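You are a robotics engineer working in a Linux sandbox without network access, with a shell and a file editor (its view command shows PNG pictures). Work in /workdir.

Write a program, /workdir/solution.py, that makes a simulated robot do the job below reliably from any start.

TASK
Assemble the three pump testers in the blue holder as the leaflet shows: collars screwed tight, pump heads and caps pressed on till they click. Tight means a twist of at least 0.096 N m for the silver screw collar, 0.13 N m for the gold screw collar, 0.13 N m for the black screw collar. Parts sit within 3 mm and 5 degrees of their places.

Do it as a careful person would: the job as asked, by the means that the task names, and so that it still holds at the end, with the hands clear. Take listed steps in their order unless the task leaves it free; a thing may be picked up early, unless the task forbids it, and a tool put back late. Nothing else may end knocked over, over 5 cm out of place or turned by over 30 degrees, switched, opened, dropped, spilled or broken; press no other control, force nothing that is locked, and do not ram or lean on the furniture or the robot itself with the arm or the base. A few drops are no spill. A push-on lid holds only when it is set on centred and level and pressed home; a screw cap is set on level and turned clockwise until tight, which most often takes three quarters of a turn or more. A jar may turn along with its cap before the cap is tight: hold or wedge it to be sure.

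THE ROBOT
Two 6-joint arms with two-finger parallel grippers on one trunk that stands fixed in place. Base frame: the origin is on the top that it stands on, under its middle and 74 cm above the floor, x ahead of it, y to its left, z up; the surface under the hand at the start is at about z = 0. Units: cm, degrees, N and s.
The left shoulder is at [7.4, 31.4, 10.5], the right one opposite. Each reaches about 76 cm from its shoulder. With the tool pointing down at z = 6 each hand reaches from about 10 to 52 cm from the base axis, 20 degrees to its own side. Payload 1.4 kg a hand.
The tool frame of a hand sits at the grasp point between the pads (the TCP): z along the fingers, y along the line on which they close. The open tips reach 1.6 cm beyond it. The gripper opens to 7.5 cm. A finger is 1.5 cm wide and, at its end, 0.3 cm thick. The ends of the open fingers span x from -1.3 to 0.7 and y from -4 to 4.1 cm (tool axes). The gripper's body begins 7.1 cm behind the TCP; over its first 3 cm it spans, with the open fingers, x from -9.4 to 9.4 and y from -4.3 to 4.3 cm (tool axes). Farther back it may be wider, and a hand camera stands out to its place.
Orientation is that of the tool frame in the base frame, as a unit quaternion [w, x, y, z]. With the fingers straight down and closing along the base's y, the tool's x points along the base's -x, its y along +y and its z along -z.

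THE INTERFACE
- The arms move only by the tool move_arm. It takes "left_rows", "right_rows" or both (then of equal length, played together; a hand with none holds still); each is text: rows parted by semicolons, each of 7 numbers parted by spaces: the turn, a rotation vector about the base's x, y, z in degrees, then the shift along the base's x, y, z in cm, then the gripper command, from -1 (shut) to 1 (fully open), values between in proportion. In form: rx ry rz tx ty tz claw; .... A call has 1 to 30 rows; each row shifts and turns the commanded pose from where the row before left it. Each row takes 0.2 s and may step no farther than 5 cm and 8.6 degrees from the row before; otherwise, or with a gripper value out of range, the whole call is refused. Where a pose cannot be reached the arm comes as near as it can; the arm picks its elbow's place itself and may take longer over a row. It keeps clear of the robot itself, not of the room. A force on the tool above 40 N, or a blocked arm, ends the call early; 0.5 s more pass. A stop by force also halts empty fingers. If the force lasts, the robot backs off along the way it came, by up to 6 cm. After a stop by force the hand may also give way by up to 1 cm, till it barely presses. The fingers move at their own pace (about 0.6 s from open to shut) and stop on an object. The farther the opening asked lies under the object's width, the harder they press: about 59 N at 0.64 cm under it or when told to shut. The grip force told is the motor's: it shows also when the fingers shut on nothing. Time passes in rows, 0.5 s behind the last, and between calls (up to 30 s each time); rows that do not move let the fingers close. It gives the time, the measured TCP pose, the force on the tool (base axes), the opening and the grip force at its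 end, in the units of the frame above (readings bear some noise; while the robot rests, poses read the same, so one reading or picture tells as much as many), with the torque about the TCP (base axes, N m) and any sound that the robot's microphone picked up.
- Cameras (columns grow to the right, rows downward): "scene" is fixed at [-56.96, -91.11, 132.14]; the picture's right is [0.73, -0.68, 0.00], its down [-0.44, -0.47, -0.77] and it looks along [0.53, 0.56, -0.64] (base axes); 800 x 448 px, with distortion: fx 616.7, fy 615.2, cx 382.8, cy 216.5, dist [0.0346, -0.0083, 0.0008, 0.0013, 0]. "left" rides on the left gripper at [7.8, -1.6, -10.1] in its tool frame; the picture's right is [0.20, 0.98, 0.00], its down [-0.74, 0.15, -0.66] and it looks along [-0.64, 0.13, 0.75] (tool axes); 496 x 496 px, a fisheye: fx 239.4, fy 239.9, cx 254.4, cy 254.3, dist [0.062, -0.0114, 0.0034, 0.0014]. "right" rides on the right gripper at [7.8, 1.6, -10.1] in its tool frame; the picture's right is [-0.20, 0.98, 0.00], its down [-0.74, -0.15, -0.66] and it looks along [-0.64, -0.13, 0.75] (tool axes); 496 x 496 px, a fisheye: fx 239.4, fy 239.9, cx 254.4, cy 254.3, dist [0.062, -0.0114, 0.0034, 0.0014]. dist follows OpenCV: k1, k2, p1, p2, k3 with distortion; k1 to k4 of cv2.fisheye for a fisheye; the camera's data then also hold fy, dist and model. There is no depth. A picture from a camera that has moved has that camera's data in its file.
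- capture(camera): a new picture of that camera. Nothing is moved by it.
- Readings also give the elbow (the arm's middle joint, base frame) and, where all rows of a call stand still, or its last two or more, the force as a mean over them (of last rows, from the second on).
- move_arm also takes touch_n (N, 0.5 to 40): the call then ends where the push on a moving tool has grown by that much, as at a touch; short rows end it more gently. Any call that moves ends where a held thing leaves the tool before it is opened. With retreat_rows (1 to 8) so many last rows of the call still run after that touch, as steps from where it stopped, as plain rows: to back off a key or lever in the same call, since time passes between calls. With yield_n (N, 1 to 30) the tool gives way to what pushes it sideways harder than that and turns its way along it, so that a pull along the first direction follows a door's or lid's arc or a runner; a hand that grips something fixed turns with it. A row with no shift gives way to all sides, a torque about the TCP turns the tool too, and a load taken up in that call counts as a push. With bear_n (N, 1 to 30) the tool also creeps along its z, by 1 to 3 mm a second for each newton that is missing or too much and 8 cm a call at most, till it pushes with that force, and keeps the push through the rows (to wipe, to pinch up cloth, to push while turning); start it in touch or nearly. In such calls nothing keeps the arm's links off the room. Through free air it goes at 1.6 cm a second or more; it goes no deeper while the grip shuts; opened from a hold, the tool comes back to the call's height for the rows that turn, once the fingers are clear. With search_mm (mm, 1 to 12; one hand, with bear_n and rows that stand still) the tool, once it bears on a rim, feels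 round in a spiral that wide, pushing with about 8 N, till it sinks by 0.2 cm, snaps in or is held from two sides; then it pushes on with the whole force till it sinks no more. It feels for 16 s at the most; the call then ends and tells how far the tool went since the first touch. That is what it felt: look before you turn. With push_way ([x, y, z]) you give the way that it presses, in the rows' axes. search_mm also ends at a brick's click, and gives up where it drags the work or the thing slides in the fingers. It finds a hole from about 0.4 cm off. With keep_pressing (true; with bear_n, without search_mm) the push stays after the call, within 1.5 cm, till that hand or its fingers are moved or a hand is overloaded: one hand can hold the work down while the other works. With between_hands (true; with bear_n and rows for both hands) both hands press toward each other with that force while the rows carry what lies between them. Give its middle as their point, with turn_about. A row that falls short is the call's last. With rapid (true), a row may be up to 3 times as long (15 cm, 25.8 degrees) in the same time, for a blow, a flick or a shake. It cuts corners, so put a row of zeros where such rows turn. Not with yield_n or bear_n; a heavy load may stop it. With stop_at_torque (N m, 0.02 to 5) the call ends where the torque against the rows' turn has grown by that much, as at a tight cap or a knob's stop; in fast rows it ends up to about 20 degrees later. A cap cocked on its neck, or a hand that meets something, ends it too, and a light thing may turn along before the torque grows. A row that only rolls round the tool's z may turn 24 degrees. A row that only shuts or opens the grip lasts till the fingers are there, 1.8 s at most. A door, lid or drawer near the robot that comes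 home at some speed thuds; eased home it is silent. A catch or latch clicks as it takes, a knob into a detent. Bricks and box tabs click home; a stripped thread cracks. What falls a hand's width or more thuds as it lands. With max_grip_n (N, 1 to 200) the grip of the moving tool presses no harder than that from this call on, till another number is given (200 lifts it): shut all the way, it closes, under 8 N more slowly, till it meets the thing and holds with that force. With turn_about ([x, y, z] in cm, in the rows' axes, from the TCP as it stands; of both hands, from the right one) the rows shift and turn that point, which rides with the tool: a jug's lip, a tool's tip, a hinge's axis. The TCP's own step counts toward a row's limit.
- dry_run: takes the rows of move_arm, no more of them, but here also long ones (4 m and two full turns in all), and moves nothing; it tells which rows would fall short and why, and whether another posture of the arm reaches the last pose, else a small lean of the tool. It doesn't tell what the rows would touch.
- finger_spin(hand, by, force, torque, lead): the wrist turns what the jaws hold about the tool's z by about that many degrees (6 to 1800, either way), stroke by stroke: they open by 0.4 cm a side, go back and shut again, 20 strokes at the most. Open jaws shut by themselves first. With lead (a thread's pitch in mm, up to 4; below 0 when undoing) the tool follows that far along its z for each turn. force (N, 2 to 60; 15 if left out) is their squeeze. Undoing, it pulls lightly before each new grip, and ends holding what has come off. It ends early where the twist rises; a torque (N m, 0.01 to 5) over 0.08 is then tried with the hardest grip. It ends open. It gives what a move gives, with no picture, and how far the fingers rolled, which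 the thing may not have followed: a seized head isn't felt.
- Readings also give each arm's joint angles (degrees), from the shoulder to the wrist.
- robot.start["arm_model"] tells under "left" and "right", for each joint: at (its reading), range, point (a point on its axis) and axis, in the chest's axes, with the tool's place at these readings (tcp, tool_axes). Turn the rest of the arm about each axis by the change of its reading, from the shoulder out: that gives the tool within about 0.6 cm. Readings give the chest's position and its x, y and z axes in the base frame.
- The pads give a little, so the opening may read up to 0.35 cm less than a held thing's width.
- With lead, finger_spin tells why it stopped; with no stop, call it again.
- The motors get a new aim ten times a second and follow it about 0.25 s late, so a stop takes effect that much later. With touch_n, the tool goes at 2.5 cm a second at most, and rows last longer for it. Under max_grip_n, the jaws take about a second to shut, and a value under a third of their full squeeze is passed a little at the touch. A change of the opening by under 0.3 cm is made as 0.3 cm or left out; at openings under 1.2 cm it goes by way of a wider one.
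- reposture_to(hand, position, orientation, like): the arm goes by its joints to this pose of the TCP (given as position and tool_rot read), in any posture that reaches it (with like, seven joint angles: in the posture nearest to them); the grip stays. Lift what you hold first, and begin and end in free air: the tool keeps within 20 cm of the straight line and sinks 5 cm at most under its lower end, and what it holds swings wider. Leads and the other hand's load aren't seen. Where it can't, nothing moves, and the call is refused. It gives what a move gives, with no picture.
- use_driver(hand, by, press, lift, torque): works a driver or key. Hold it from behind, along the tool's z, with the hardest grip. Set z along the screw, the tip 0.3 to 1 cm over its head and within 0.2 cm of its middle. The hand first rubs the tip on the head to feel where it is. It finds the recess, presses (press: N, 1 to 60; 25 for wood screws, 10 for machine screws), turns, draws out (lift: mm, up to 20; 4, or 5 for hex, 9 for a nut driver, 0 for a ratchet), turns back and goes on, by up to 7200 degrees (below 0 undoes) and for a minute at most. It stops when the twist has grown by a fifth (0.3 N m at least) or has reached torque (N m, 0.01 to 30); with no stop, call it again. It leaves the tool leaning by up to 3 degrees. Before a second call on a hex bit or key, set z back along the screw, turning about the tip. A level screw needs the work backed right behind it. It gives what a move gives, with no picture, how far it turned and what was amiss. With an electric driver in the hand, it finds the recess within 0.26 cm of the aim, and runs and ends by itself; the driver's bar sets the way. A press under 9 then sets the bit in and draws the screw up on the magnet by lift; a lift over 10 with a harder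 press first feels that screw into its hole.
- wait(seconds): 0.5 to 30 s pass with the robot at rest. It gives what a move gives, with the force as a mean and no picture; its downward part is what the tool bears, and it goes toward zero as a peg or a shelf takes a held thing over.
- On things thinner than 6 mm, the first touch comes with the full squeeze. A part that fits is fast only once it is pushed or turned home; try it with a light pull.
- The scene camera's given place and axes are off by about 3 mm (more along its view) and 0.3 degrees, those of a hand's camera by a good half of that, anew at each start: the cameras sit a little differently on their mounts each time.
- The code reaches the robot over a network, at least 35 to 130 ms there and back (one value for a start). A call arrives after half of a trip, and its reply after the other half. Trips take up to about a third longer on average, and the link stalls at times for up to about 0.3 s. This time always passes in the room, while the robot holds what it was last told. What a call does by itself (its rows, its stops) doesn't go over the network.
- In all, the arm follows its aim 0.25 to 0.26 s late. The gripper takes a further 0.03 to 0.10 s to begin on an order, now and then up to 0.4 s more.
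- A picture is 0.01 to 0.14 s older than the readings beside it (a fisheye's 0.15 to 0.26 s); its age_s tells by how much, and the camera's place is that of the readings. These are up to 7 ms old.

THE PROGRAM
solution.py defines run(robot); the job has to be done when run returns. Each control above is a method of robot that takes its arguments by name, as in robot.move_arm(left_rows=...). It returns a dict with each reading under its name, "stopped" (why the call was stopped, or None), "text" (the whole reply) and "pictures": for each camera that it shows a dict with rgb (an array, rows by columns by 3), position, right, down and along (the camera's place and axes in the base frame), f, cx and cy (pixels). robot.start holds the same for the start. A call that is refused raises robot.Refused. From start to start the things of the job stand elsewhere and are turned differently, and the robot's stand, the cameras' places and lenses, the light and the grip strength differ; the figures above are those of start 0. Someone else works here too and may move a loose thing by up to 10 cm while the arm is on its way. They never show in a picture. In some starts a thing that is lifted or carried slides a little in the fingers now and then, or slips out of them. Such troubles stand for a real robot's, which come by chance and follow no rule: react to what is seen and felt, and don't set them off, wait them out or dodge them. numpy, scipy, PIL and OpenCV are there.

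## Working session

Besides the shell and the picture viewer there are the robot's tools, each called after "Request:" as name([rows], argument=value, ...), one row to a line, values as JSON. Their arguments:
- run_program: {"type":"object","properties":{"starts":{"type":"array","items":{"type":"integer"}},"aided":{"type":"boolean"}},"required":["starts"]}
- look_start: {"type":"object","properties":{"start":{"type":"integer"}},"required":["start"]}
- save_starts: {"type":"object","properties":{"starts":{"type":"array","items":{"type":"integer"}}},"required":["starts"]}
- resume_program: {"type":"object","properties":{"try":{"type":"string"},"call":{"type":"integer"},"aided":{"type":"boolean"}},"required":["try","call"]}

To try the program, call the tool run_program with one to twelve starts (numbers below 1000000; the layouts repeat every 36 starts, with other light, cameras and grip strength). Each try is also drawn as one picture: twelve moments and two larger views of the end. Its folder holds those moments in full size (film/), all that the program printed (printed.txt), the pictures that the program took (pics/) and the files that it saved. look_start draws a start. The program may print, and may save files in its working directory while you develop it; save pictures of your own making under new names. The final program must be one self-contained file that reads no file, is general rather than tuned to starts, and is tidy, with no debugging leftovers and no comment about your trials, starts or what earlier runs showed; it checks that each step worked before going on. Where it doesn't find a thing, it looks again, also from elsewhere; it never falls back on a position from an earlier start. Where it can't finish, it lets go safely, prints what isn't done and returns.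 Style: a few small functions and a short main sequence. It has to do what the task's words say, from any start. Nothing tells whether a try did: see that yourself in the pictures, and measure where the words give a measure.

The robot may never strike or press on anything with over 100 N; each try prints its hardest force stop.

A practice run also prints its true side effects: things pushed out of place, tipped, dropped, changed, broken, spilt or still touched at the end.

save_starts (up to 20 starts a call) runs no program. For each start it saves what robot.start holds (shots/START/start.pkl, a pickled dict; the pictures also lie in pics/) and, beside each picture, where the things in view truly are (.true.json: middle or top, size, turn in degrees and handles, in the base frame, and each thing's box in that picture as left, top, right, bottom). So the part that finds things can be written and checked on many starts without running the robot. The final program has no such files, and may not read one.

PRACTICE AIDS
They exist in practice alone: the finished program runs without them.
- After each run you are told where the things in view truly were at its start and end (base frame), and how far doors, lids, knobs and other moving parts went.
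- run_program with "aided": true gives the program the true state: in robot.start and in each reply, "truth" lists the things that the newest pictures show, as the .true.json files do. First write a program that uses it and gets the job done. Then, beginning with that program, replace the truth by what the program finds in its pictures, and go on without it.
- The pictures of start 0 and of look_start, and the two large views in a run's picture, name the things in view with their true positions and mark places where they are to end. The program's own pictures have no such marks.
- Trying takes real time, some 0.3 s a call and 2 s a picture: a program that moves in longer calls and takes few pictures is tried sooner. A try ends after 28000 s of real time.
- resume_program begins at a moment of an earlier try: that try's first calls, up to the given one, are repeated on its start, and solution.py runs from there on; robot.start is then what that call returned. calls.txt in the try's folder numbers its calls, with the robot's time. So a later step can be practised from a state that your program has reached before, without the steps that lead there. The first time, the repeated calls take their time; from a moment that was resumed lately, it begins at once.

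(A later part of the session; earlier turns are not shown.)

```bash
cd /workdir && cat src/c_cell.py; cat tr.py; cat ed.py
```

```text
# ---------------------------------------------------------------- the work station

@dataclass(frozen=True)
class Tester:
    """Sizes of the parts of one tester, and where its pocket and its pump are."""
    bottle: str
    colour: str
    pump: str
    pocket_y: float
    rack_y: float
    width: float
    height: float
    pump_length: float
    neck: float
    collar: float
    head: float
    twist: float


TESTERS = (Tester("serum", "silver", "short", 8.5, 25, 3.0, 8.2, 9.9, 1.8, 2.45, 1.5, 0.096),
           Tester("foundation", "gold", "medium", 0.0, 37, 3.5, 9.2, 10.9, 2.1, 2.75, 1.65, 0.13),
           Tester("cleanser", "black", "long", -8.5, 31, 4.2, 10.6, 12.3, 2.4, 3.05, 1.8, 0.13))

# The holder's frame lies on the table under its middle pocket; the pump rack is bolted beside it.
HOLDER_TOP, POCKET_FLOOR, RACK_X, RACK_TOP = 3.2, 0.6, 6.4, 10.7
HOLDER_FACE = (-4.83, 3.61, -13.02, 13.02)
HOLDER_MARKS = np.vstack([outline(rectangle(*HOLDER_FACE, HOLDER_TOP), (14, 40, 14, 40))] + [
    outline(rectangle(-s, s, t.pocket_y - s, t.pocket_y + s, HOLDER_TOP), [7] * 4, -1)
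    for t in TESTERS for s in [t.width / 2 + 0.04]])
HOLDER_CORNERS = grid(HOLDER_FACE[:2], HOLDER_FACE[2:], (POCKET_FLOOR, HOLDER_TOP))
LEAN = turn(1, 30 * DEG)
LEAFLET = [Solid(vec(7.6, 0, 13.2), vec(0.3, 21, 15.3), 0, LEAN), box((0, -21, 0), (19.3, 21, 0.4)),
           box((9, -13, 0), (17, 13, 14))]
STATION = [box((-4.87, -13, 0), (3.66, 13, HOLDER_TOP)), box((-4.87, -15.3, 0), (3.66, 15.3, 0.3)),
           box((-3.6, -14.9, 0), (2.4, 14.9, 0.8)), box((4.3, 21.4, 9.5), (8.5, 40.6, RACK_TOP)),
           box((4.4, 21.9, 0), (8.4, 22.8, 10)), box((4.4, 39.2, 0), (8.4, 40.1, 10)),
           box((4.1, 19.7, 0), (8.6, 42.3, 0.3)), box((5.6, 20, 0), (7.2, 42, 0.8)),
           Solid(vec(21.1, 23, 13.2), vec(0.3, 21, 15.3), 0, LEAN.T), box((9.3, 2, 0), (28.6, 44, 0.25))]
STATION += [Solid(vec(16.2, y, 10), vec(1.8, 0.3, 10.6), 0, turn(1, 0.26)) for y in (10.4, 35.6)]
IRONING_BOARD = [box((-10, 60.5, 0), (28, 120, 14.5)), box((-4, 76, 0), (30, 88, 29))]
LEEWAY = 0.25  # by how much a hold may come closer to things than their rough shapes allow
TABLE_PATCHES = (21, 0, 99), (2, 0, 15), (2, 70, 25), (2, -70, 25)  # near edge, middle and half width


class Cell:
    """What the robot knows: its arms, the holder's pose, the leaflet and the parts."""

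    def __init__(self, robot):
        self.robot = robot
        self.arms = [Arm(robot, name) for name in SIDE]
        self.holder, self.leaflet, self.parts, self.views = None, None, [], []
        self.tried = []  # rows (part's name, arm, tool's place, tool's axes) of the holds used so far
        self.leeway = LEEWAY
        self.unknown_height = 11  # how high things whose place is not known may stand on the table

    def frame(self, holder=None):
        x, y, yaw = self.holder if holder is None else holder
        return vec(x, y, 0), turn(2, yaw)

    def furniture(self, arm=None):
        """What stands fixed, but for the arm's own column; a leaflet not found yet counts wherever it may be."""
        solids = ROBOT_SOLIDS + [solid.moved(*self.frame()) for solid in STATION + IRONING_BOARD]
        solids += [post(*other.shoulder[:2], COLUMN, 0.5 if other is arm else 14) for other in self.arms]
        leaflets = [self.leaflet] if self.leaflet is not None else [vec(34.5, self.holder[1] - y, 0) for y in (20, 29)]
        return solids + [solid.moved(*self.frame(leaflet)) for leaflet in leaflets for solid in LEAFLET]

    def solids(self, arm, without=()):
        """All that an arm has to keep clear of; the other arm counts as parked."""
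        other = self.arms[arm is self.arms[0]]
        centres, radii = arm_balls(other.shoulder, parked(other.side)[None], vec(-1, 0, -6, 11)[None])
        balls = [post(*c[:2], r, c[2] + r, c[2] - r) for c, r in zip(centres[0, ::2], radii[::2])]
        unknown = [box((x, y - w, 0), (70, y + w, self.unknown_height)) for x, y, w in TABLE_PATCHES if self.unknown_height]
        return self.furniture(arm) + unknown + self.part_solids([arm.part, *without]) + balls

    def part_solids(self, without=()):
        return [solid for part in self.parts if part.p is not None and part not in without for solid in part.solids()]

    def go(self, arm, p, R):
        """Parks the other arm and takes this one to a pose."""
        self.park(self.arms[arm is self.arms[0]])
        arm.travel(p, R, self.solids(arm))

    def park(self, arm):
        if not arm.is_parked:
            arm.travel(*forward(arm.shoulder, parked(arm.side)), self.solids(arm))


def top_view(view, image, xs, ys, z):
    """An image as seen from above on the level plane z; rows go with x and columns with y."""
    return sample(image, view.project(np.stack(np.broadcast_arrays(xs[:, None], ys, z), -1)))


def find_holder(cell):
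    """Leans the arms back, which lifts them off the table, and looks round for the holder's blue top."""
    xs, ys = np.arange(10, 50, 0.25), np.arange(-55, 55, 0.25)
    blue = np.zeros((len(xs), len(ys)), np.float32)
    for arm in cell.arms:
        arm.swing(arm.aim - vec(0, 28, 0, 0, 0, 0) * DEG)
    for bearing in (-40, -10, 20):
        for arm in cell.arms:
            arm.swing(vec(bearing * arm.side, -42, 120, 55, 90, 0) * DEG)
            view = arm.look()
            blue = np.maximum(blue, top_view(view, np.float32(blueness(view.rgb) > 0.08), xs, ys, 2.6))
        cover = cv2.blur(blue, (104, 36))
        i, j = np.unravel_index(cv2.GaussianBlur(cover, (0, 0), 3).argmax(), cover.shape)
        if cover[i, j] > 0.6:
            cell.holder = vec(xs[i] + 0.6, ys[j], 0)
            break
    for arm in cell.arms:
        arm.swing(parked(arm.side))
    if cell.holder is None:
        raise Hopeless("the blue holder is not to be seen")


def in_camera(marks, R, t):
    return (marks - np.array([t, np.zeros(3), np.zeros(3)])) @ R


def nudged(view, x):
    return view.R @ exp(x[:3]), view.t + x[3:]


def fit_blue_patch(cell, view, sigma):
    """Nudges a view's pose till the holder's outline covers the blue patch in the picture."""
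    p, R = cell.frame()
    _, labels, stats, middles = cv2.connectedComponentsWithStats(np.uint8(cv2.blur(blueness(view.rgb), (3, 3)) > 0.1))
    if len(stats) < 2:
        return np.zeros(6)
    best = 1 + np.argmax(stats[1:, 4] / (1 + (norm(middles[1:] - view.project(p + 3 * UP)) / 50) ** 2))
    border = max(cv2.findContours(np.uint8(labels == best), cv2.RETR_EXTERNAL, cv2.CHAIN_APPROX_NONE)[0], key=len)
    rays = view.rays(border[::4, 0])

    def outside(x):
        Rc, t = nudged(view, x)
        corners = unit((HOLDER_CORNERS @ R.T + p - t) @ Rc)
        hull = corners[cv2.convexHull(np.float32(corners[:, :2] / corners[:, 2:]), returnPoints=False)[:, 0]]
        sides = unit(np.cross(hull, np.roll(hull, 1, 0)))
        return 120 * (rays @ (sides.T * np.sign(sides @ corners.mean(0)))).min(1)

    x = np.zeros(6)
    for robust in (20, 5, 1):
        x = solve(outside, x, sigma, np.zeros(6), robust, 5)[0]
    return x


def fit_holder(cell, view, sigma, x=np.zeros(6), reaches=(4, 2.5, 2.5)):
    """Nudges a view's pose onto the edges of the holder's top; gives the nudge and the edge points that fit."""
    p, R = cell.frame()
    marks = HOLDER_MARKS @ R.T + np.array([p, np.zeros(3), np.zeros(3)])
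    marks = marks[visible(view, marks[:, 0], cell.part_solids())]
    if len(marks) < 30:
        return x, []
    for reach in reaches:
        at, normal = edge_normals(view, in_camera(marks, *nudged(view, x)))
        colours = profiles(view.rgb, at, normal, reach)
        top = np.median(colours[:, -8:], 1)
        change = norm(colours - top[:, None])
        offset, strength = steepest((change[:, :-6] - change[:, 6:])[:, 5:-5], reach)
        good = (strength > 4) & (blueness(top) > 0.08)
        edges = np.c_[(marks[:, 0] - p) @ R, at + offset[:, None] * normal, normal][good]
        x = solve(lambda x: edge_misses(view, *nudged(view, x), edges, (p, R)) / 0.4,
                  x, sigma, np.zeros(6), reach / 2.5, 3)[0]
    return x, edges[np.abs(edge_misses(view, *nudged(view, x), edges, (p, R))) < 0.6]


def edge_misses(view, Rc, t, edges, frame):
    """Pixels by which points of a thing miss their edges; rows of `edges` are (point, pixel, normal)."""
    seen = view.lens((edges[:, :3] @ frame[1].T + frame[0] - t) @ Rc)
    return ((seen - edges[:, 3:5]) * edges[:, 5:]).sum(1)


def behind(solids, eye, points):
    """Which points are hidden from an eye by solids."""
    line = points[None] if eye is None else eye + np.linspace(0.1, 0.97, 40)[:, None, None] * (points - eye)
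    hidden = np.zeros(len(points), bool)
    for solid in solids:
        hidden |= (solid.distance(line) < 0.15).any(0)
    return hidden


def past_hand(arm, width, X):
    """Which points (in the frame of the arm's camera) are in the picture and not behind the hand."""
    t, M = arm.camera_mount()
    balls = hand_balls(arm.side, width)[len(BOOM):]
    centres = (balls[:, :3] - t) @ M
    apart = np.arccos(np.clip(unit(X) @ unit(centres).T, -1, 1)) - np.arcsin(balls[:, 3] / norm(centres))
    framed = (unit(X)[..., 2] > 0.45) & (np.abs(unit(X)[..., :2]).max(-1) < 0.815)
    return framed & ((apart > 0.015) | (norm(X)[..., None] < norm(centres) - balls[:, 3])).all(-1)


def visible(view, points, hiding):
    return past_hand(view.arm, view.width, (points - view.t) @ view.R) & ~behind(hiding, view.t, points)


def matching_rays(views):
    """Rows (i, j, ray in view i, ray in view j) for the features that pairs of views share."""
    features, rows = [], [np.zeros((0, 8))]
    for view in views:
        grey = cv2.cvtColor(np.uint8(view.rgb), cv2.COLOR_RGB2GRAY)
        points, looks = cv2.SIFT_create(600, contrastThreshold=0.02).detectAndCompute(grey, None)
        rays = view.rays(np.array([point.pt for point in points]) - 0.25)
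        clear = past_hand(view.arm, view.width, 60 * rays)
        features.append((rays[clear], unit(looks[clear])))
    for i, j in combinations(range(len(views)), 2):
        unlike = 1 - features[i][1] @ features[j][1].T
        best, second = np.partition(unlike, 1, 1)[:, :2].T
        a, b = features[i][0], features[j][0][unlike.argmin(1)]
        u, v = a @ views[i].R.T, b @ views[j].R.T
        good = (best < 0.56 * second) & (np.abs(skew(u, v, views[i].t - views[j].t)) < 1.5 * DEG) & ((u * v).sum(1) > 0.7)
        if good.sum() >= 4:
            rows.append(np.c_[np.tile([i, j], (len(a), 1)), a, b][good][:40])
    return np.vstack(rows)


def skew(u, v, baseline):
    """The angle by which rays from two eyes miss each other."""
    a, b = np.cross(unit(baseline), u), np.cross(unit(baseline), v)
    return (a * v).sum(1) / np.sqrt((a * a + b * b).sum(1) + 1e-9)


def calibrate(cell, matches=np.zeros((0, 8))):
    """Fits both arms' calibrations and the holder's pose to its edges and to matching features."""
    motors = np.array([view.motors for view in cell.views])
    i, j = matches[:, :2].T.astype(int)

    def cameras(x):
        Rc, t = np.zeros((len(motors), 3, 3)), np.zeros((len(motors), 3))
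        for arm, calibration in zip(cell.arms, x[3:].reshape(2, -1)):
            own = np.array([view.arm is arm for view in cell.views])
            Rc[own], t[own] = arm.camera(motors[own], calibration)
        return Rc, t

    def misses(x):
        Rc, t = cameras(x)
        u, v = (np.einsum("nij,nj->ni", Rc[k], ray) for k, ray in ((i, matches[:, 2:5]), (j, matches[:, 5:])))
        return np.concatenate([skew(u, v, t[i] - t[j]) / (0.3 * DEG)] + [
            edge_misses(view, Rc[k], t[k], view.edges[::3], cell.frame(x[:3])) / 1.2
            for k, view in enumerate(cell.views) if len(view.edges)])

    x = np.r_[cell.holder, cell.arms[0].calibration, cell.arms[1].calibration]
    sigma = np.r_[2, 2, 0.3 * DEG, CALIBRATION_SIGMA, CALIBRATION_SIGMA]
    for robust in (30, 4, 1):
        x = solve(misses, x, sigma, np.r_[x[:2], 0, CALIBRATION_MEAN, CALIBRATION_MEAN], robust, 2)[0]
    cell.holder = x[:3]
    for arm, calibration in zip(cell.arms, x[3:].reshape(2, -1)):
        arm.calibration = calibration
    for view, Rc, t in zip(cell.views, *cameras(x)):
        view.R, view.t = Rc, t


def sight_holder(cell, view):
    """Finds the holder's edges in a picture taken from a pose that may be well off."""
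    sigma = np.repeat([3 * DEG, 1.2], 3)
    fits = [fit_holder(cell, view, sigma, x, (8, 5, 3, 2.5, 2.5))[1] for x in (np.zeros(6), fit_blue_patch(cell, view, sigma))]
    edges = max(fits, key=len)
    view.edges = edges if len(edges) >= 120 else []
    return len(view.edges) > 0


def viewpoints(cell, arm, margin, useful):
    """Free tool poses at random for which `useful` holds, with the poses of the camera there."""
    r, bearing, z, yaw, tilt = RANDOM.uniform((14, -1.75, 13, -1.7, -0.1), (60, 1.75, 36, 1.7, 1.2), (40000, 5)).T
    p = np.c_[r * np.cos(bearing), r * np.sin(bearing), z] + arm.shoulder * vec(1, 1, 0)
    R = attitude(bearing + yaw, tilt)
    t, M = arm.camera_mount()
    poses = p, R, R @ M, p + R @ t
    kept = np.flatnonzero(arm.slack(inverse(arm.shoulder, p, R)) > 3 * DEG)
    kept = kept[useful(poses[2][kept], poses[3][kept])][:1200]
    kept = kept[arm.clearance(inverse(arm.shoulder, p[kept], R[kept]), cell.solids(arm)) > margin] if len(kept) else kept
    return [values[kept] for values in poses]


def calibrate_arm(cell, arm, wanted=6):
    """Looks at the holder from postures as unlike each other as can be."""
    centre, axes = cell.frame()
    corners = HOLDER_CORNERS[1::2] @ axes.T + centre

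    def shows_holder(Rc, t):
        rays = unit((corners - t[:, None]) @ Rc)
        return ((rays[..., 2] > 0.58) & (rays[..., 1] < -0.13)).all(1) & (t[:, 2] > 0.5 * norm(t - centre))

    p, R, _, t = viewpoints(cell, arm, 3.4, shows_holder)
    distance = norm(t - centre)
    q = inverse(arm.shoulder, p, R) * vec(1, 1, 1, 1, 1, 0.6)
    novelty, seen = np.full(len(q), 1.5), 0
    for _ in range(2 * wanted if len(q) else 0):
        i = np.argmax(novelty - 0.03 * distance)
        novelty = np.minimum(novelty, norm(q - q[i]))
        cell.go(arm, p[i], R[i])
        cell.views.append(arm.look())
        if sight_holder(cell, cell.views[-1]):
            seen += 1
            calibrate(cell)
        if seen == wanted:
            break
    if seen < 3:
        raise Trouble(f"the {arm.name} camera cannot make out the holder")


def table_points(cell, arm):
    """Points all over the arm's half of the table."""
    points = grid(np.arange(2, 52, 3.0), cell.holder[1] + np.arange(-57, 56, 3.0), [1.0])
    return points[points[:, 1] * arm.side > -4]


def sight(arm, Rc, t, points):
    """How well points show (0 to 1) from poses of an arm's camera, if only its hand is in the way."""
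    X = (points - t[:, None]) @ Rc
    rays = unit(X)
    clear = (rays[..., 1] < -0.12) & (rays[..., 2] > 0.52) & (np.abs(rays[..., :2]).max(-1) < 0.8)
    return clear * np.clip((t[:, None, 2] / norm(X) - 0.35) * 3, 0, 1) * np.clip((62 - norm(X)) / 25, 0, 1)


def survey(cell, arm, points, views):
    """Adds to the views till they show the points well from two sides, as far as the arm can."""
    fixed = cell.furniture() + cell.part_solids()
    points = points[~behind(fixed, None, points)]
    p, R, Rc, t = viewpoints(cell, arm, 2.6, lambda Rc, t: sight(arm, Rc, t, points[::9]).sum(1) > 0.5)
    quality = sight(arm, Rc, t, points)
    for _ in range(8 if len(p) else 0):
        need = np.full(len(points), 2.2)
        for view in views:
            need -= sight(view.arm, view.R[None], view.t[None], points)[0] * ~behind(fixed, view.t, points)
        apart = np.min([norm(t - view.t) for view in views], 0, initial=10) / 10
        gain = np.minimum(quality, np.maximum(need, 0)) @ np.maximum(need, 0) * apart
        i = np.argmax(gain)
        if gain[i] < 0.015 * len(points):
            break
        quality[i] = 0
        cell.go(arm, p[i], R[i])
        views.append(arm.look())
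"""dev tracing of core"""
import sys,time,pickle,copy,traceback,io
import numpy as np, core, dv, aid
from core import *
np.set_printoptions(linewidth=200,suppress=True,precision=2)
G=dict(cell=None,robot=None,shots=[],out=None)
def P(*a):
    r=G['robot']
    if G['out'] is None: G['out']=open('trace.txt','w')
    print(f'[{r.n} {r.clock:.0f}]',*a,file=G['out'],flush=True)
def B(*a):
    P(*a); print(f'[{G["robot"].n} {G["robot"].clock:.0f}]',*a,flush=True)
def caller(k=2): return sys._getframe(k).f_code.co_name
def off():
    T=G['robot'].truth; c=G['cell']
    if 'off' not in G and 'short dip tube pump' in T and c.leaflet is not None: G['off']=aid.true_holder(T)-c.holder*vec(1,1,0)
    return G.get('off',np.zeros(3))
def terr(part,R=None):
    x=G['robot'].truth.get(aid.name(part))
    if not x or part.p is None: return ''
    d=np.array(x['centre'])-off()-part.middle
    s=f'T-B {d}'
    if R is not None: s+=f' (along {d@unit(np.cross(UP,R[:,1])):.2f} across {d@R[:,1]:.2f})'
    return s+f' tilt {x["tilt"]}/{np.degrees(np.arccos(np.clip(part.R[2,2],-1,1))):.0f}'+(' OLD' if x['n']<G['robot'].n-1 else '')
def wrap(owner,name,after=None,before=None):
    if 'db' in sys.modules: return
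    f=getattr(owner,name)
    def g(*a,**k):
        c=caller()
        if before: before(c,*a,**k)
        r=f(*a,**k)
        if after: after(c,r,*a,**k)
        return r
    setattr(owner,name,g)
def light(cell):
    c=copy.copy(cell); c.views=[]; b=io.BytesIO(); dv.P(b).dump(c); return b.getvalue()
def a_look(c,v,arm):
    v.n=G['robot'].n
    G['shots'].append(dict(n=v.n,caller=c,cell=light(G['cell']),arm=arm.name,view={k:x for k,x in v.__dict__.items() if k not in('rgb','arm')},truth=copy.deepcopy(G['robot'].truth),off=off(),part=G.get('part')))
    P('look',c,arm.name)
wrap(Arm,'look',a_look)
FIT=core.fit
def a_fit(c,r,part,view,ranges,steps,hiding=()):
    if c in('orient',) or not hasattr(view,'n'): return
    R=view.arm.pose()[1]; d=r[0].middle-part.middle
    P(f'  fit {c} {part} score {r[1]:.2f} paint {paint_fit(r[0],view):.2f} moved {d} rot {log(r[0].R@part.R.T)/DEG}',terr(r[0],R))
wrap(core,'fit',a_fit)
wrap(core,'orient',lambda c,r,cell,part,views:part.kind in('bottle','cap') and P(f'  orient {part} {part.sureness:.1f}'))
wrap(Arm,'settle',lambda c,r,arm,p,R,*a:P(f'   settle {c} {p} miss {arm.miss(p,R)[:3]} rot {arm.miss(p,R)[3:]/DEG} lines {G.pop("lines",0)} bias {arm.bias/DEG}'))
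def a_line(c,r,arm,p,R,pace=0,force=0,*a,**k):
    if c=='settle': G['lines']=G.get('lines',0)+1
    elif c!='lower': P(f'   line {c} {p} f {force} miss {arm.miss(p,R)[:3]} rot {arm.miss(p,R)[3:]/DEG} F {arm.force} w {arm.width}',arm.reply.get('heard',''))
wrap(Arm,'line',a_line)
wrap(Arm,'push',lambda c,r,arm,p,R,force:P(f'   push {c} f {force} at {arm.pose()[0]} miss {arm.miss(p,R)[:3]} rot {arm.miss(p,R)[3:]/DEG} F {arm.force} w {arm.width}',arm.reply.get('heard','')))
wrap(Arm,'travel',lambda c,r,arm,p,R,s:P(f'   travel {arm.name} {p} miss {arm.miss(p,R)[:3]} q {arm.motors/DEG}'))
wrap(Arm,'grip',lambda c,r,arm,*a:P(f'   grip {c} {a} w {arm.width} f {arm.reply[arm.name+"_finger_force"]}'))
def a_orbit(c,r,arm,axis,p,R,a,b,force=0,**o):
    T=turn(2,b); m=arm.miss(axis+T@(p-axis),T@R)
    P(f'    orbit {b/DEG:.0f} lag {(arm.aim-arm.motors-arm.bias)[5]*10:.2f} Mz {arm.moment[2]:.2f} miss {m[:3]} rot {m[3:]/DEG} F {arm.force} w {arm.width}')
wrap(Arm,'orbit',a_orbit)
def a_seen(c,r,cell,view,part):
    e=core.fit_holder(cell,view,np.repeat([0.3*DEG,0.2],3))[1]
    R=view.arm.pose()[1]; L=np.array([unit(np.cross(UP,R[:,1])),R[:,1],UP]); extra=''
    if 0:
        b=[x for x in cell.parts if x.kind=='bottle' and x.tester is part.tester][0]; b=b.placed(r.p-part.p,np.eye(3))
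        f,sc=FIT(b,view,[sideways(0.4*L[0]),sideways(0.4*L[1])],(9,9),cell.furniture()+[s for x in cell.parts if x.tester is part.tester and x.kind==part.kind for s in x.solids()])
        extra=f'bottlefit {L@(f.p-b.p)} {sc:.2f}'
    G['as_seen']=r
    P(f'  as_seen {c} shift {L@(r.p-part.p)} edges {len(e)}',extra)
wrap(core,'as_seen',a_seen)
def b_pick(c,cell,part,m):
    G['part']=cell.parts.index(part); G['hops']=0; G['t']=G['robot'].clock
    n=G['robot'].n; dv.save(dict(cell=light(cell),n=n,truth=G['robot'].truth,off=off()),f'ck_{n}.pkl'); save()
    P(f'PICK {part} {m.arm.name} at {part.middle} grasp {part.grasps().index(m.grasp)} pitch {m.pitch/DEG:.0f} spin {m.spin/DEG:.0f} score {m.score:.2f}','RELAY '+str(m.goal.middle) if m.goal.on_table else '',terr(part))
wrap(core,'pick',before=b_pick)
def rel(arm):
    part=arm.part; x=G['robot'].truth.get(aid.name(part))
    if not x: return ''
    R=arm.pose()[1]; L=np.array([unit(np.cross(UP,R[:,1])),R[:,1],UP])
    return f'TRUE {L@(np.array(x["centre"])-off()-part.seated(G["cell"]).middle)} tilt {x["tilt"]}'+(' OLD' if x['n']<G['robot'].n-1 else '')
def off_of(arm,goal):
    R=arm.pose()[1]; d=arm.part.p-goal.p
    return np.array([unit(np.cross(UP,R[:,1])),R[:,1],UP])@d
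def a_peck(c,r,arm,goal,gate,drop):
    d=off_of(arm,goal); ok=d[2]<gate-drop/2; G['hops']+=not ok
    P(f'  PECK {goal} gate {gate:.2f} -> {d[2]-gate:.2f} {ok} at {off_of(arm,G["seen"])[:2]}',rel(arm))
wrap(core,'peck',a_peck)
wrap(core,'feel_in',before=lambda c,cell,arm,goal,*a:G.update(seen=goal))
def a_gauge(c,r,cell,arm,goal):
    G['e']=(r.p-G['as_seen'].p)[2]; P(f'  GAUGE {goal} e {G["e"]:.2f}',rel(arm))
wrap(core,'gauge',a_gauge)
wrap(core,'stack_lean',lambda c,r,cell,view,goal,seen:P('  lean',hand_axes(view.arm,goal)@r/DEG))
wrap(Arm,'regain',before=lambda c,arm:arm.adrift and P('   REGAIN',c,(arm.aim-arm.motors-arm.bias)/DEG))
wrap(core,'press',before=lambda c,arm,part:P('  PRESS strength',arm.strength(arm.joints()[None],arm.width)))
def a_insert(c,r,cell,arm,goal):
    G['sum']=G.get('sum',[])+['!']*(not r)
    P(f'  INSERTED {goal} {r} {arm.name} e {G.pop("e",0):.2f} at {off_of(arm,G["as_seen"])} hops {G["hops"]}',rel(arm))
wrap(core,'goes_in',a_insert)
wrap(core,"lower",lambda c,r,arm,goal,floor,*a:P(f'   lower {c} -> {r:.2f} at {off_of(arm,goal)} F {arm.force}',rel(arm)))
wrap(core,'measure_hold',lambda c,r,cell,arm,part,b:P(f'  HOLD {part} held {arm.held.p}',terr(part,arm.pose()[1])))
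wrap(core,'has_slid',lambda c,r,*a:r and P('  SLID'))
def a_seat(c,r,cell,arm,part):
    P(f'DONE {part} hops {G["hops"]} time {G["robot"].clock-G["t"]:.0f}',terr(part))
    G.setdefault('sum',[]).append(f'{part.tester.bottle[0]}{part.kind[:2]}{G["hops"]}')
wrap(core,'seat',a_seat)
wrap(core,'search',before=lambda c,cell,part:P('SEARCH',part),after=lambda c,r,cell,part:P('FOUND',part,part.middle,terr(part)))
def a_explore(c,r,cell):
    P('holder',cell.holder,'off',off(),'leaflet',cell.leaflet,len(cell.views))
    for p in cell.parts: P('  ',p,None if p.p is None else p.middle,terr(p),'%.1f'%p.sureness)
wrap(core,'explore',a_explore)
wrap(Cell,'__init__',lambda c,r,cell,robot:G.update(cell=cell))
class Abort(Exception): pass
def cprint(*a):
    B(*a); G['troubles']=G.get('troubles',0)+a[0].startswith('Trying')
    if G['troubles']>G.get('most',6) or G['robot'].clock>2600: raise Abort
if 'db' not in sys.modules: core.print=cprint
def save(): pickle.dump(G['shots'],open('shots.pkl','wb'))
def guard(f):
    def run(robot):
        robot=G['robot']=dv.Spy(robot); robot.say=P; t=time.process_time()
        try: f(robot)
        except Abort: B('DEV ABORT')
        except Exception: traceback.print_exc(file=sys.stdout)
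        finally: dv.dump(robot); save(); B(*G.get('sum',[]),'cpu %.0f'%(time.process_time()-t))
    return run
def unlight(b,robot=None):
    class U(pickle.Unpickler):
        def persistent_load(s,i): return robot
    return U(io.BytesIO(b)).load()
def resume(path,robot):
    d=dv.load(path); robot.n=d['n']; robot.truth=d['truth']; G['off']=d['off']; G['cell']=unlight(d['cell'],robot); return G['cell']
def sub(path,old,new,count=1):
    s=open(path).read()
    assert s.count(old)>=1,(path,old)
    assert count!=1 or s.count(old)==1,(path,old,s.count(old))
    open(path,'w').write(s.replace(old,new))
A,B,C,D,E,F,G,H=[f'src/{n}.py' for n in 'a_base b_arm c_cell d_parts e_sight f_plan g_skills h_main'.split()]
```

```bash
cd /workdir && for f in s3.py s4.py s5.py s7.py db.py m1.py; do echo "## $f"; cat $f; done; ls runs | tail -30
```

```text
## s3.py
import pickle,collections,sys,time
from core import *
np.set_printoptions(precision=2,suppress=True,linewidth=200)
B,FREE=pickle.load(open('s1.pkl','rb'))
side=np.array([b[0] for b in B]+[f[0] for f in FREE]); where=np.array([b[1] for b in B]+[f[1] for f in FREE]); op=np.array([b[2] for b in B]+[f[2] for f in FREE]); q=np.array([b[3] for b in B]+[f[3] for f in FREE])
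ok=np.isfinite(q).all(1); free=(np.arange(len(q))>=len(B))[ok]; side,where,op,q=side[ok],where[ok],op[ok],q[ok]; N=len(q)
P,R=links(np.zeros(3),q); Po,Ro=links(np.zeros(3),PARKED*np.c_[-side,np.ones((N,5))]); Po=Po-np.c_[0*side,60*side,0*side]
I=np.broadcast_to(np.eye(3),(N,3,3)); Z=np.zeros((N,3))
# frames: (origin, axes) per instance; kind
FR=[(Z,I,0),(Z,R[0],1),(P[1],R[1],2),(Po[0],I,0),(Po[0],Ro[0],1),(Po[1],Ro[1],2),(Po[2],Ro[2],3),(-np.c_[6+0*side,30*side,10.5+0*side],I,4)]
def ballpos(b,k,sg,idx=slice(None)):
    """k: 0 finger, 1 palm (mirrored pairs), 2 boom"""
    y=np.where(k==0,(b[...,1]+b[...,4]*op[idx]/2)*sg,np.where(k==1,b[...,1]*sg,b[...,1]*side[idx]))
    loc=np.stack(np.broadcast_arrays(b[...,0],y,b[...,2]),-1)
    return P[5][idx]+np.einsum('nij,nj->ni',R[5][idx],loc)
def sd(x,s):
    d=np.abs(x-s[...,:3])-s[...,3:6]
    f=np.hypot(np.maximum(d[...,0],0),np.maximum(d[...,1],0))+np.minimum(np.maximum(d[...,0],d[...,1]),0)-s[...,6]
    return np.hypot(np.maximum(f,0),np.maximum(d[...,2],0))+np.minimum(np.maximum(f,d[...,2]),0)-s[...,7]
def evaluate(H,HK,S,SK):
    inst=[(i,sg) for i in range(len(H)) for sg in ((1,-1) if HK[i]<2 else (1,))]
    C=np.stack([ballpos(H[i],HK[i],sg) for i,sg in inst],1); r=np.array([H[i,3] for i,_ in inst])
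    best=np.full(N,99.); A=np.zeros((N,4),int); inst=np.array(inst)
    for f,(o,M,k) in enumerate(FR):
        sel=np.flatnonzero(where==0) if f<0 else slice(None)
        x=(C-o[:,None])@M
        for j in np.flatnonzero(SK==k):
            d=sd(x,S[j])-r; a=d.argmin(1); d=d[np.arange(N),a]; m=d<best
            best[m]=d[m]; A[m]=np.c_[inst[a],np.full(N,f),np.full(N,j)][m]
    return best,A
FO=np.array([f[0] for f in FR]); FM=np.array([f[1] for f in FR])
def pair(h,s,A,HK):
    c=ballpos(h,HK[A[:,0]],A[:,1]); n=np.arange(N)
    return sd(np.einsum('ni,nij->nj',c-FO[A[:,2],n],FM[A[:,2],n]),s)-h[:,3]
def loss(d): r=np.where(free,np.minimum(d,0),d); return np.log1p((r/0.25)**2).sum()
def run(H,HK,S,SK,hand,rounds,fixed=()):
    lam=3; d,A=evaluate(H,HK,S,SK)
    for it in range(rounds):
        h,s=H[A[:,0]],S[A[:,3]]; J=np.zeros((N,H.size+S.size)); n=np.arange(N)
        if hand:
            for k in range(5):
                if k not in fixed: J[n,A[:,0]*5+k]=(pair(h+np.eye(5)[k]*1e-3,s,A,HK)-d)*1e3*(0.2 if k==4 else 1)
        for k in range(8): J[n,H.size+A[:,3]*8+k]=(pair(h,s+np.eye(8)[k]*1e-3,A,HK)-d)*1e3
        w=1/(1+(d/0.4)**2)*(~free|(d<0))
        for _ in range(4):
            x=-np.linalg.solve((J.T*w)@J+lam*np.eye(J.shape[1]),J.T@(w*d))
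            H2=H+x[:H.size].reshape(H.shape)*vec(1,1,1,1,0.2); S2=S+x[H.size:].reshape(S.shape); S2[:,3:7]=np.maximum(S2[:,3:7],0)
            d2,A2=evaluate(H2,HK,S2,SK)
            if loss(d2)<loss(d): H,S,d,A=H2,S2,d2,A2; lam=max(lam/2,0.2); break
            lam*=4
        else: break
    return H,S,d,A
def report(d):
    for w in range(3): print('  ',w,np.percentile(d[~free&(where==w)],[1,5,25,50,75,95,99]),'free',np.percentile(d[free&(where==w)],[1,5,25]))
    print('  loss',loss(d),flush=True)
if __name__=='__main__':
    H=np.r_[np.c_[FINGER,np.ones(len(FINGER))],np.c_[PALM[PALM[:,1]>=0],np.zeros(8)],np.c_[BOOM,np.zeros(4)]]; HK=np.r_[[0]*len(FINGER),[1]*8,[2]*4]
    S=np.array([(0,0,-10,3,9,0.3,0.1,1),(0,0,-7.5,0.1,0.1,2,2.5,1),(0,0,-8,1,5,1.5,1.5,1),
       (1,0,-0.3,1.5,0.6,2,2.6,1),(0,0,-3,0.1,0.1,1,2.5,1),(2,0,0,.1,2,.1,0.1,3),
       (-2.3,0,11.6,0.1,2.7,16,3.3,1),(0,0,0,.1,2,.1,.1,3.3),(0,0,26.4,.1,2,.1,.1,3.5),(0,0,13,.1,1,13,.1,3),
       (12,0,6,12,1,.1,.1,3),(0,0,2,.1,1,2,.1,3),
       (0,0,5,.1,.1,5,4,1),(-3,0,20,.1,.1,10,3,1)],float); SK=np.array([0,0,0,1,1,1,2,2,2,2,3,3,4,4])
    H,S,d,A=run(H,HK,S,SK,0,25); report(d); print(np.c_[SK,S,np.bincount(A[~free,3],minlength=len(S))])
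    H,S,d,A=run(H,HK,S,SK,1,50); report(d); print(np.c_[SK,S,np.bincount(A[~free,3],minlength=len(S))]); print(np.c_[HK,H,np.bincount(A[~free,0],minlength=len(H))])
    pickle.dump((H,HK,S,SK),open('s3.pkl','wb'))
## s4.py
from s3 import *
import s3
# drop the trunk and far-from-anything cases; fit body with plain Solids (rs = 0 not forced)
def go(seed):
    rng=np.random.default_rng(seed)
    H=np.array([(-0.5,0,1.4,0.9,1),(0.6,0,1.4,0.9,1),(-1.5,0,0.2,0.9,1),(0.4,0.4,0,0.9,1),(-2.8,0.6,-1.3,1,1),(-4.1,0.7,-3,1.1,1),(0.1,0.8,-2.2,1.1,1),(-6.2,0.9,-5.2,1.4,1),(0,1.2,-4.5,1.3,1),
      (-8.2,3.2,-6.8,1.7,0),(-4,2.7,-7.3,2.1,0),(-0.5,2.8,-6.5,1.9,0),(0.1,2.3,-3,1.1,0),(-8,2,-9.5,1.7,0),(-4.4,0,-14,3.2,0),(-0.5,2.8,-9,1.9,0),
      (5.4,-1,-12.4,1.3,0),(8.8,-2.2,-9.9,1.25,0),(10.6,-2.2,-13.3,1.3,0),(8.8,0,-9.9,1.25,0),(10.6,0,-13.3,1.3,0)],float); HK=np.r_[[0]*9,[1]*7,[2]*5]
    S=np.array([(0.3,0,-9,1,8,1.5,2.5,0.5),(0,0,-8,0.5,5,3,2.5,0.5),(0,0,-7,0.1,0.1,2,3,0.5),
       (2,0,0.3,1,0.4,1,1.5,1),(0.9,0,-0.3,0,0,0.5,0.1,5),(0,0,-3,0.1,0.1,1,2.5,1),
       (0.2,0,13,.4,1.1,13,.1,2.4),(0,0,26.4,.1,2,.1,.1,3.5),(0,0,0,.1,2.5,.1,.1,3),
       (12,0,6,12,1,.1,.1,3),
       (0,0,5,.1,.1,5,3,0.5),(-3,0,20,.1,.1,10,2,1)],float); SK=np.array([0,0,0,1,1,1,2,2,2,3,4,4])
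    H[:,:3]+=rng.normal(0,0.2*(seed>0),H[:,:3].shape); S[:,:3]+=rng.normal(0,0.3*(seed>0),S[:,:3].shape)
    for k in range(4):
        H,S,d,A=run(H,HK,S,SK,1,25,fixed=(4,) if k<2 else ())
    return H,HK,S,SK,d,A
best=None
for seed in range(4):
    r=go(seed); report(r[4])
    if best is None or loss(r[4])<loss(best[4]): best=r
H,HK,S,SK,d,A=best
print(np.c_[SK,S,np.bincount(A[~free,3],minlength=len(S))]); print(np.c_[HK,H,np.bincount(A[~free,0],minlength=len(H))])
pickle.dump(best,open('s4.pkl','wb'))
for w in (1,2):
    bad=np.flatnonzero(~free&(where==w)&(d>1.2)); print(w,len(bad))
    for i in bad[:10]: print(side[i],q[i]/DEG,'tcp',P[5][i]+vec(6,30*side[i],10.5),'wrist',P[4][i]+vec(6,30*side[i],10.5),P[3][i]+vec(6,30*side[i],10.5),round(d[i],1))
## s5.py
from s3 import *
import s3
H,HK,S,SK,d,A=pickle.load(open('s4.pkl','rb'))
keep=[0,1,2,4,5,9,10,11,12,14,15,17,18,19]; H,HK=H[keep],HK[keep]; H[HK==0,4]=1; H[HK>0,4]=0
ks=[1,3,4,6,7,9,10,11]; S,SK=S[ks],SK[ks]; S[:,1]=0
for k in range(5):
    H,S,d,A=run(H,HK,S,SK,1,25,fixed=(4,)); S[:,1]=0
d,A=evaluate(H,HK,S,SK); report(d)
print(np.c_[SK,S,np.bincount(A[~free,3],minlength=len(S))]); print(np.c_[HK,H,np.bincount(A[~free,0],minlength=len(H))])
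## s7.py
import re,glob,sys,collections
import numpy as np
rows=[]
for f in sorted(sum([glob.glob(f'runs/{r}_*/trace.txt') for r in sys.argv[1:]],[])):
    cur=None
    for l in open(f):
        if m:=re.search(r'PICK (\w+) (\w+) (\w+) at .* grasp (\d) pitch (-?\d+)',l): cur=dict(run=f.split('/')[1],name=m[1],kind=m[2],arm=m[3],pitch=int(m[5]),pecks=[],ins=[],edges=[]); rows.append(cur)
        elif m:=re.search(r'PECK .* gate ([\d.]+) -> (-?[\d.]+) (\w+) at .* TRUE \[ *(\S+) +(\S+) +(\S+) *\] tilt (\d+)',l): cur['pecks'].append((float(m[1]),float(m[2]),m[3]=='True',*map(float,m.group(4,5,6,7))))
        elif m:=re.search(r'INSERTED .* (True|False)',l): cur['ins'].append(m[1][0])
        elif m:=re.search(r'as_seen gauge .* edges (\d+)',l): cur['edges'].append(int(m[1]))
        elif 'does not click' in l: cur['ins'].append('noclick')
for kind in('bottle','pump','collar','head','cap'):
    G=collections.defaultdict(list)
    for r in rows:
        if r['kind']==kind and r['pecks']: G[r['pitch']].append(str(sum(not p[2] for p in r['pecks']))+'!'*r['ins'].count('F')+'c'*r['ins'].count('noclick')+'e'*(min(r['edges'],default=99)<26))
    print(kind)
    for k in sorted(G): print('  ',k,' '.join(G[k]))
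np.set_printoptions(precision=2,suppress=True,linewidth=200)
print()
for kind,gate in (('bottle',2.6),('collar',2.7),('collar',1.4),('head',0.8),('cap',4.3),('cap',1.4)):
    first=np.array([[p for p in r['pecks'] if abs(p[0]-gate)<0.01][0] for r in rows if r['kind']==kind and any(abs(p[0]-gate)<0.01 for p in r['pecks'])],float)
    allp=np.array([p for r in rows if r['kind']==kind for p in r['pecks'] if abs(p[0]-gate)<0.01],float)
    print(kind,gate,'first: n',len(first),'pass',first[:,2].mean().round(2),'TRUE mean',first[:,3:5].mean(0),'sd',first[:,3:5].std(0),'| failed first mean',first[first[:,2]==0,3:5].mean(0))
    f=allp[allp[:,2]==0]; rad=np.hypot(f[:,3],f[:,4])
    print('    fails: true stall height hist',dict(zip(*[x.tolist() for x in np.unique(np.round(f[:,5]-gate,1),return_counts=True)])))
    print('    fail radius pct',np.percentile(rad,[2,5,10,25,50]),' believed depth pct',np.percentile(f[:,1],[2,10,50,90,98]))
print()
for kind,gate in (('bottle',2.6),('collar',1.4),('head',0.8),('cap',1.4)):
  for arm in('left','right'):
    first=np.array([[p for p in r['pecks'] if abs(p[0]-gate)<0.01][0] for r in rows if r['kind']==kind and r['arm']==arm and r['pitch']>0 and any(abs(p[0]-gate)<0.01 for p in r['pecks'])],float)
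    print(kind,arm,len(first),'median',np.median(first[:,3:5],0),'mean',first[:,3:5].mean(0),'sd',first[:,3:5].std(0),'pass',first[:,2].mean().round(2))
## db.py
"""load the recorded shots of a traced run"""
import pickle,cv2,glob
from ov import *
import tr as _tr
import importlib,core
def load(run,callers=None):
    out=[]
    files=sorted((f for f in glob.glob(f'runs/{run}/pics/*.png') if '/000_' not in f),key=lambda f:int(f.split('/')[-1].split('_')[0]))
    S=pickle.load(open(f'runs/{run}/shots.pkl','rb')); files=files[len(files)-len(S):]
    for s,f in zip(S,files):
        assert f.endswith(s['arm']+'.png'); f=[f]
        if callers and s['caller'] not in callers: continue
        s['cell']=cell=_tr.unlight(s['cell']); v=View.__new__(View); v.__dict__.update(s['view']); del v.n
        v.arm=cell.arms[s['arm']=='right']; s['file']=f[0]; s['v']=v; s['run']=run
        s['p']=cell.parts[s['part']] if s['part'] is not None else None
        out.append(s)
    return out
def pix(s):
    v=s['v']; v.rgb=cv2.imread(s['file'])[...,::-1].astype(np.float32); v.field=v.wood=None; return v
def tpos(s,part=None):
    x=s['truth'].get(aid.name(part or s['p'])); return np.array(x['centre'])-s['off'],x
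## m1.py
import sys,time
from core import *
import core,aid,dv,os
from fake import Fake
from truth import truth
np.set_printoptions(precision=1,suppress=True,linewidth=200)
for i in map(int,sys.argv[1:]):
    r=Fake(i); cell=Cell(r); T=truth(i); T.update(dv.load(f'cells/{i}.pkl')[1] if os.path.exists(f'cells/{i}.pkl') else {}); h=aid.true_holder(T); cell.holder=vec(h[0],h[1],0); aid.fill(cell,T); cell.unknown_height=0
    if any(p.p is None for p in cell.parts): print(i,'missing',[str(p) for p in cell.parts if p.p is None]); cell.parts=[p for p in cell.parts if p.p is not None]
    out=[] if cell.leaflet is not None else ['no leaflet']; t=time.time()
    for n in range(30):
        left=[p for p in cell.parts if not p.done]
        if not left: break
        try:
            early=hemmed_in(cell) if not any(p.done for p in cell.parts) else None
            part,m=early or choose(cell,[p for p in left if p.kind==left[0].kind])
        except Trouble as e: out.append(f'FAIL {e} {left[0].middle}'); left[0].done=True; continue
        if m.goal.on_table or m.score<0.5: out.append(f'{part}{" E" if early else ""} {m.arm.name} {m.score:.2f} at {part.middle}'+(f' -> {m.goal.middle}' if m.goal.on_table else ''))
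        part.go(m.goal); part.done=not m.goal.on_table
    print(i,f'{time.time()-t:.0f}s',*out,sep='\n    ',flush=True)
031_start42
031_start46
031_start52
031_start62
031_start67
031_start72
032_start41
032_start42
032_start44
032_start46
032_start47
032_start49
032_start55
032_start62
032_start67
033_start41
033_start44
033_start62
033_start67
033_start72
033_start73
033_start74
033_start75
033_start76
033_start79
033_start81
033_start84
034_start19
034_start26
034_start8
```

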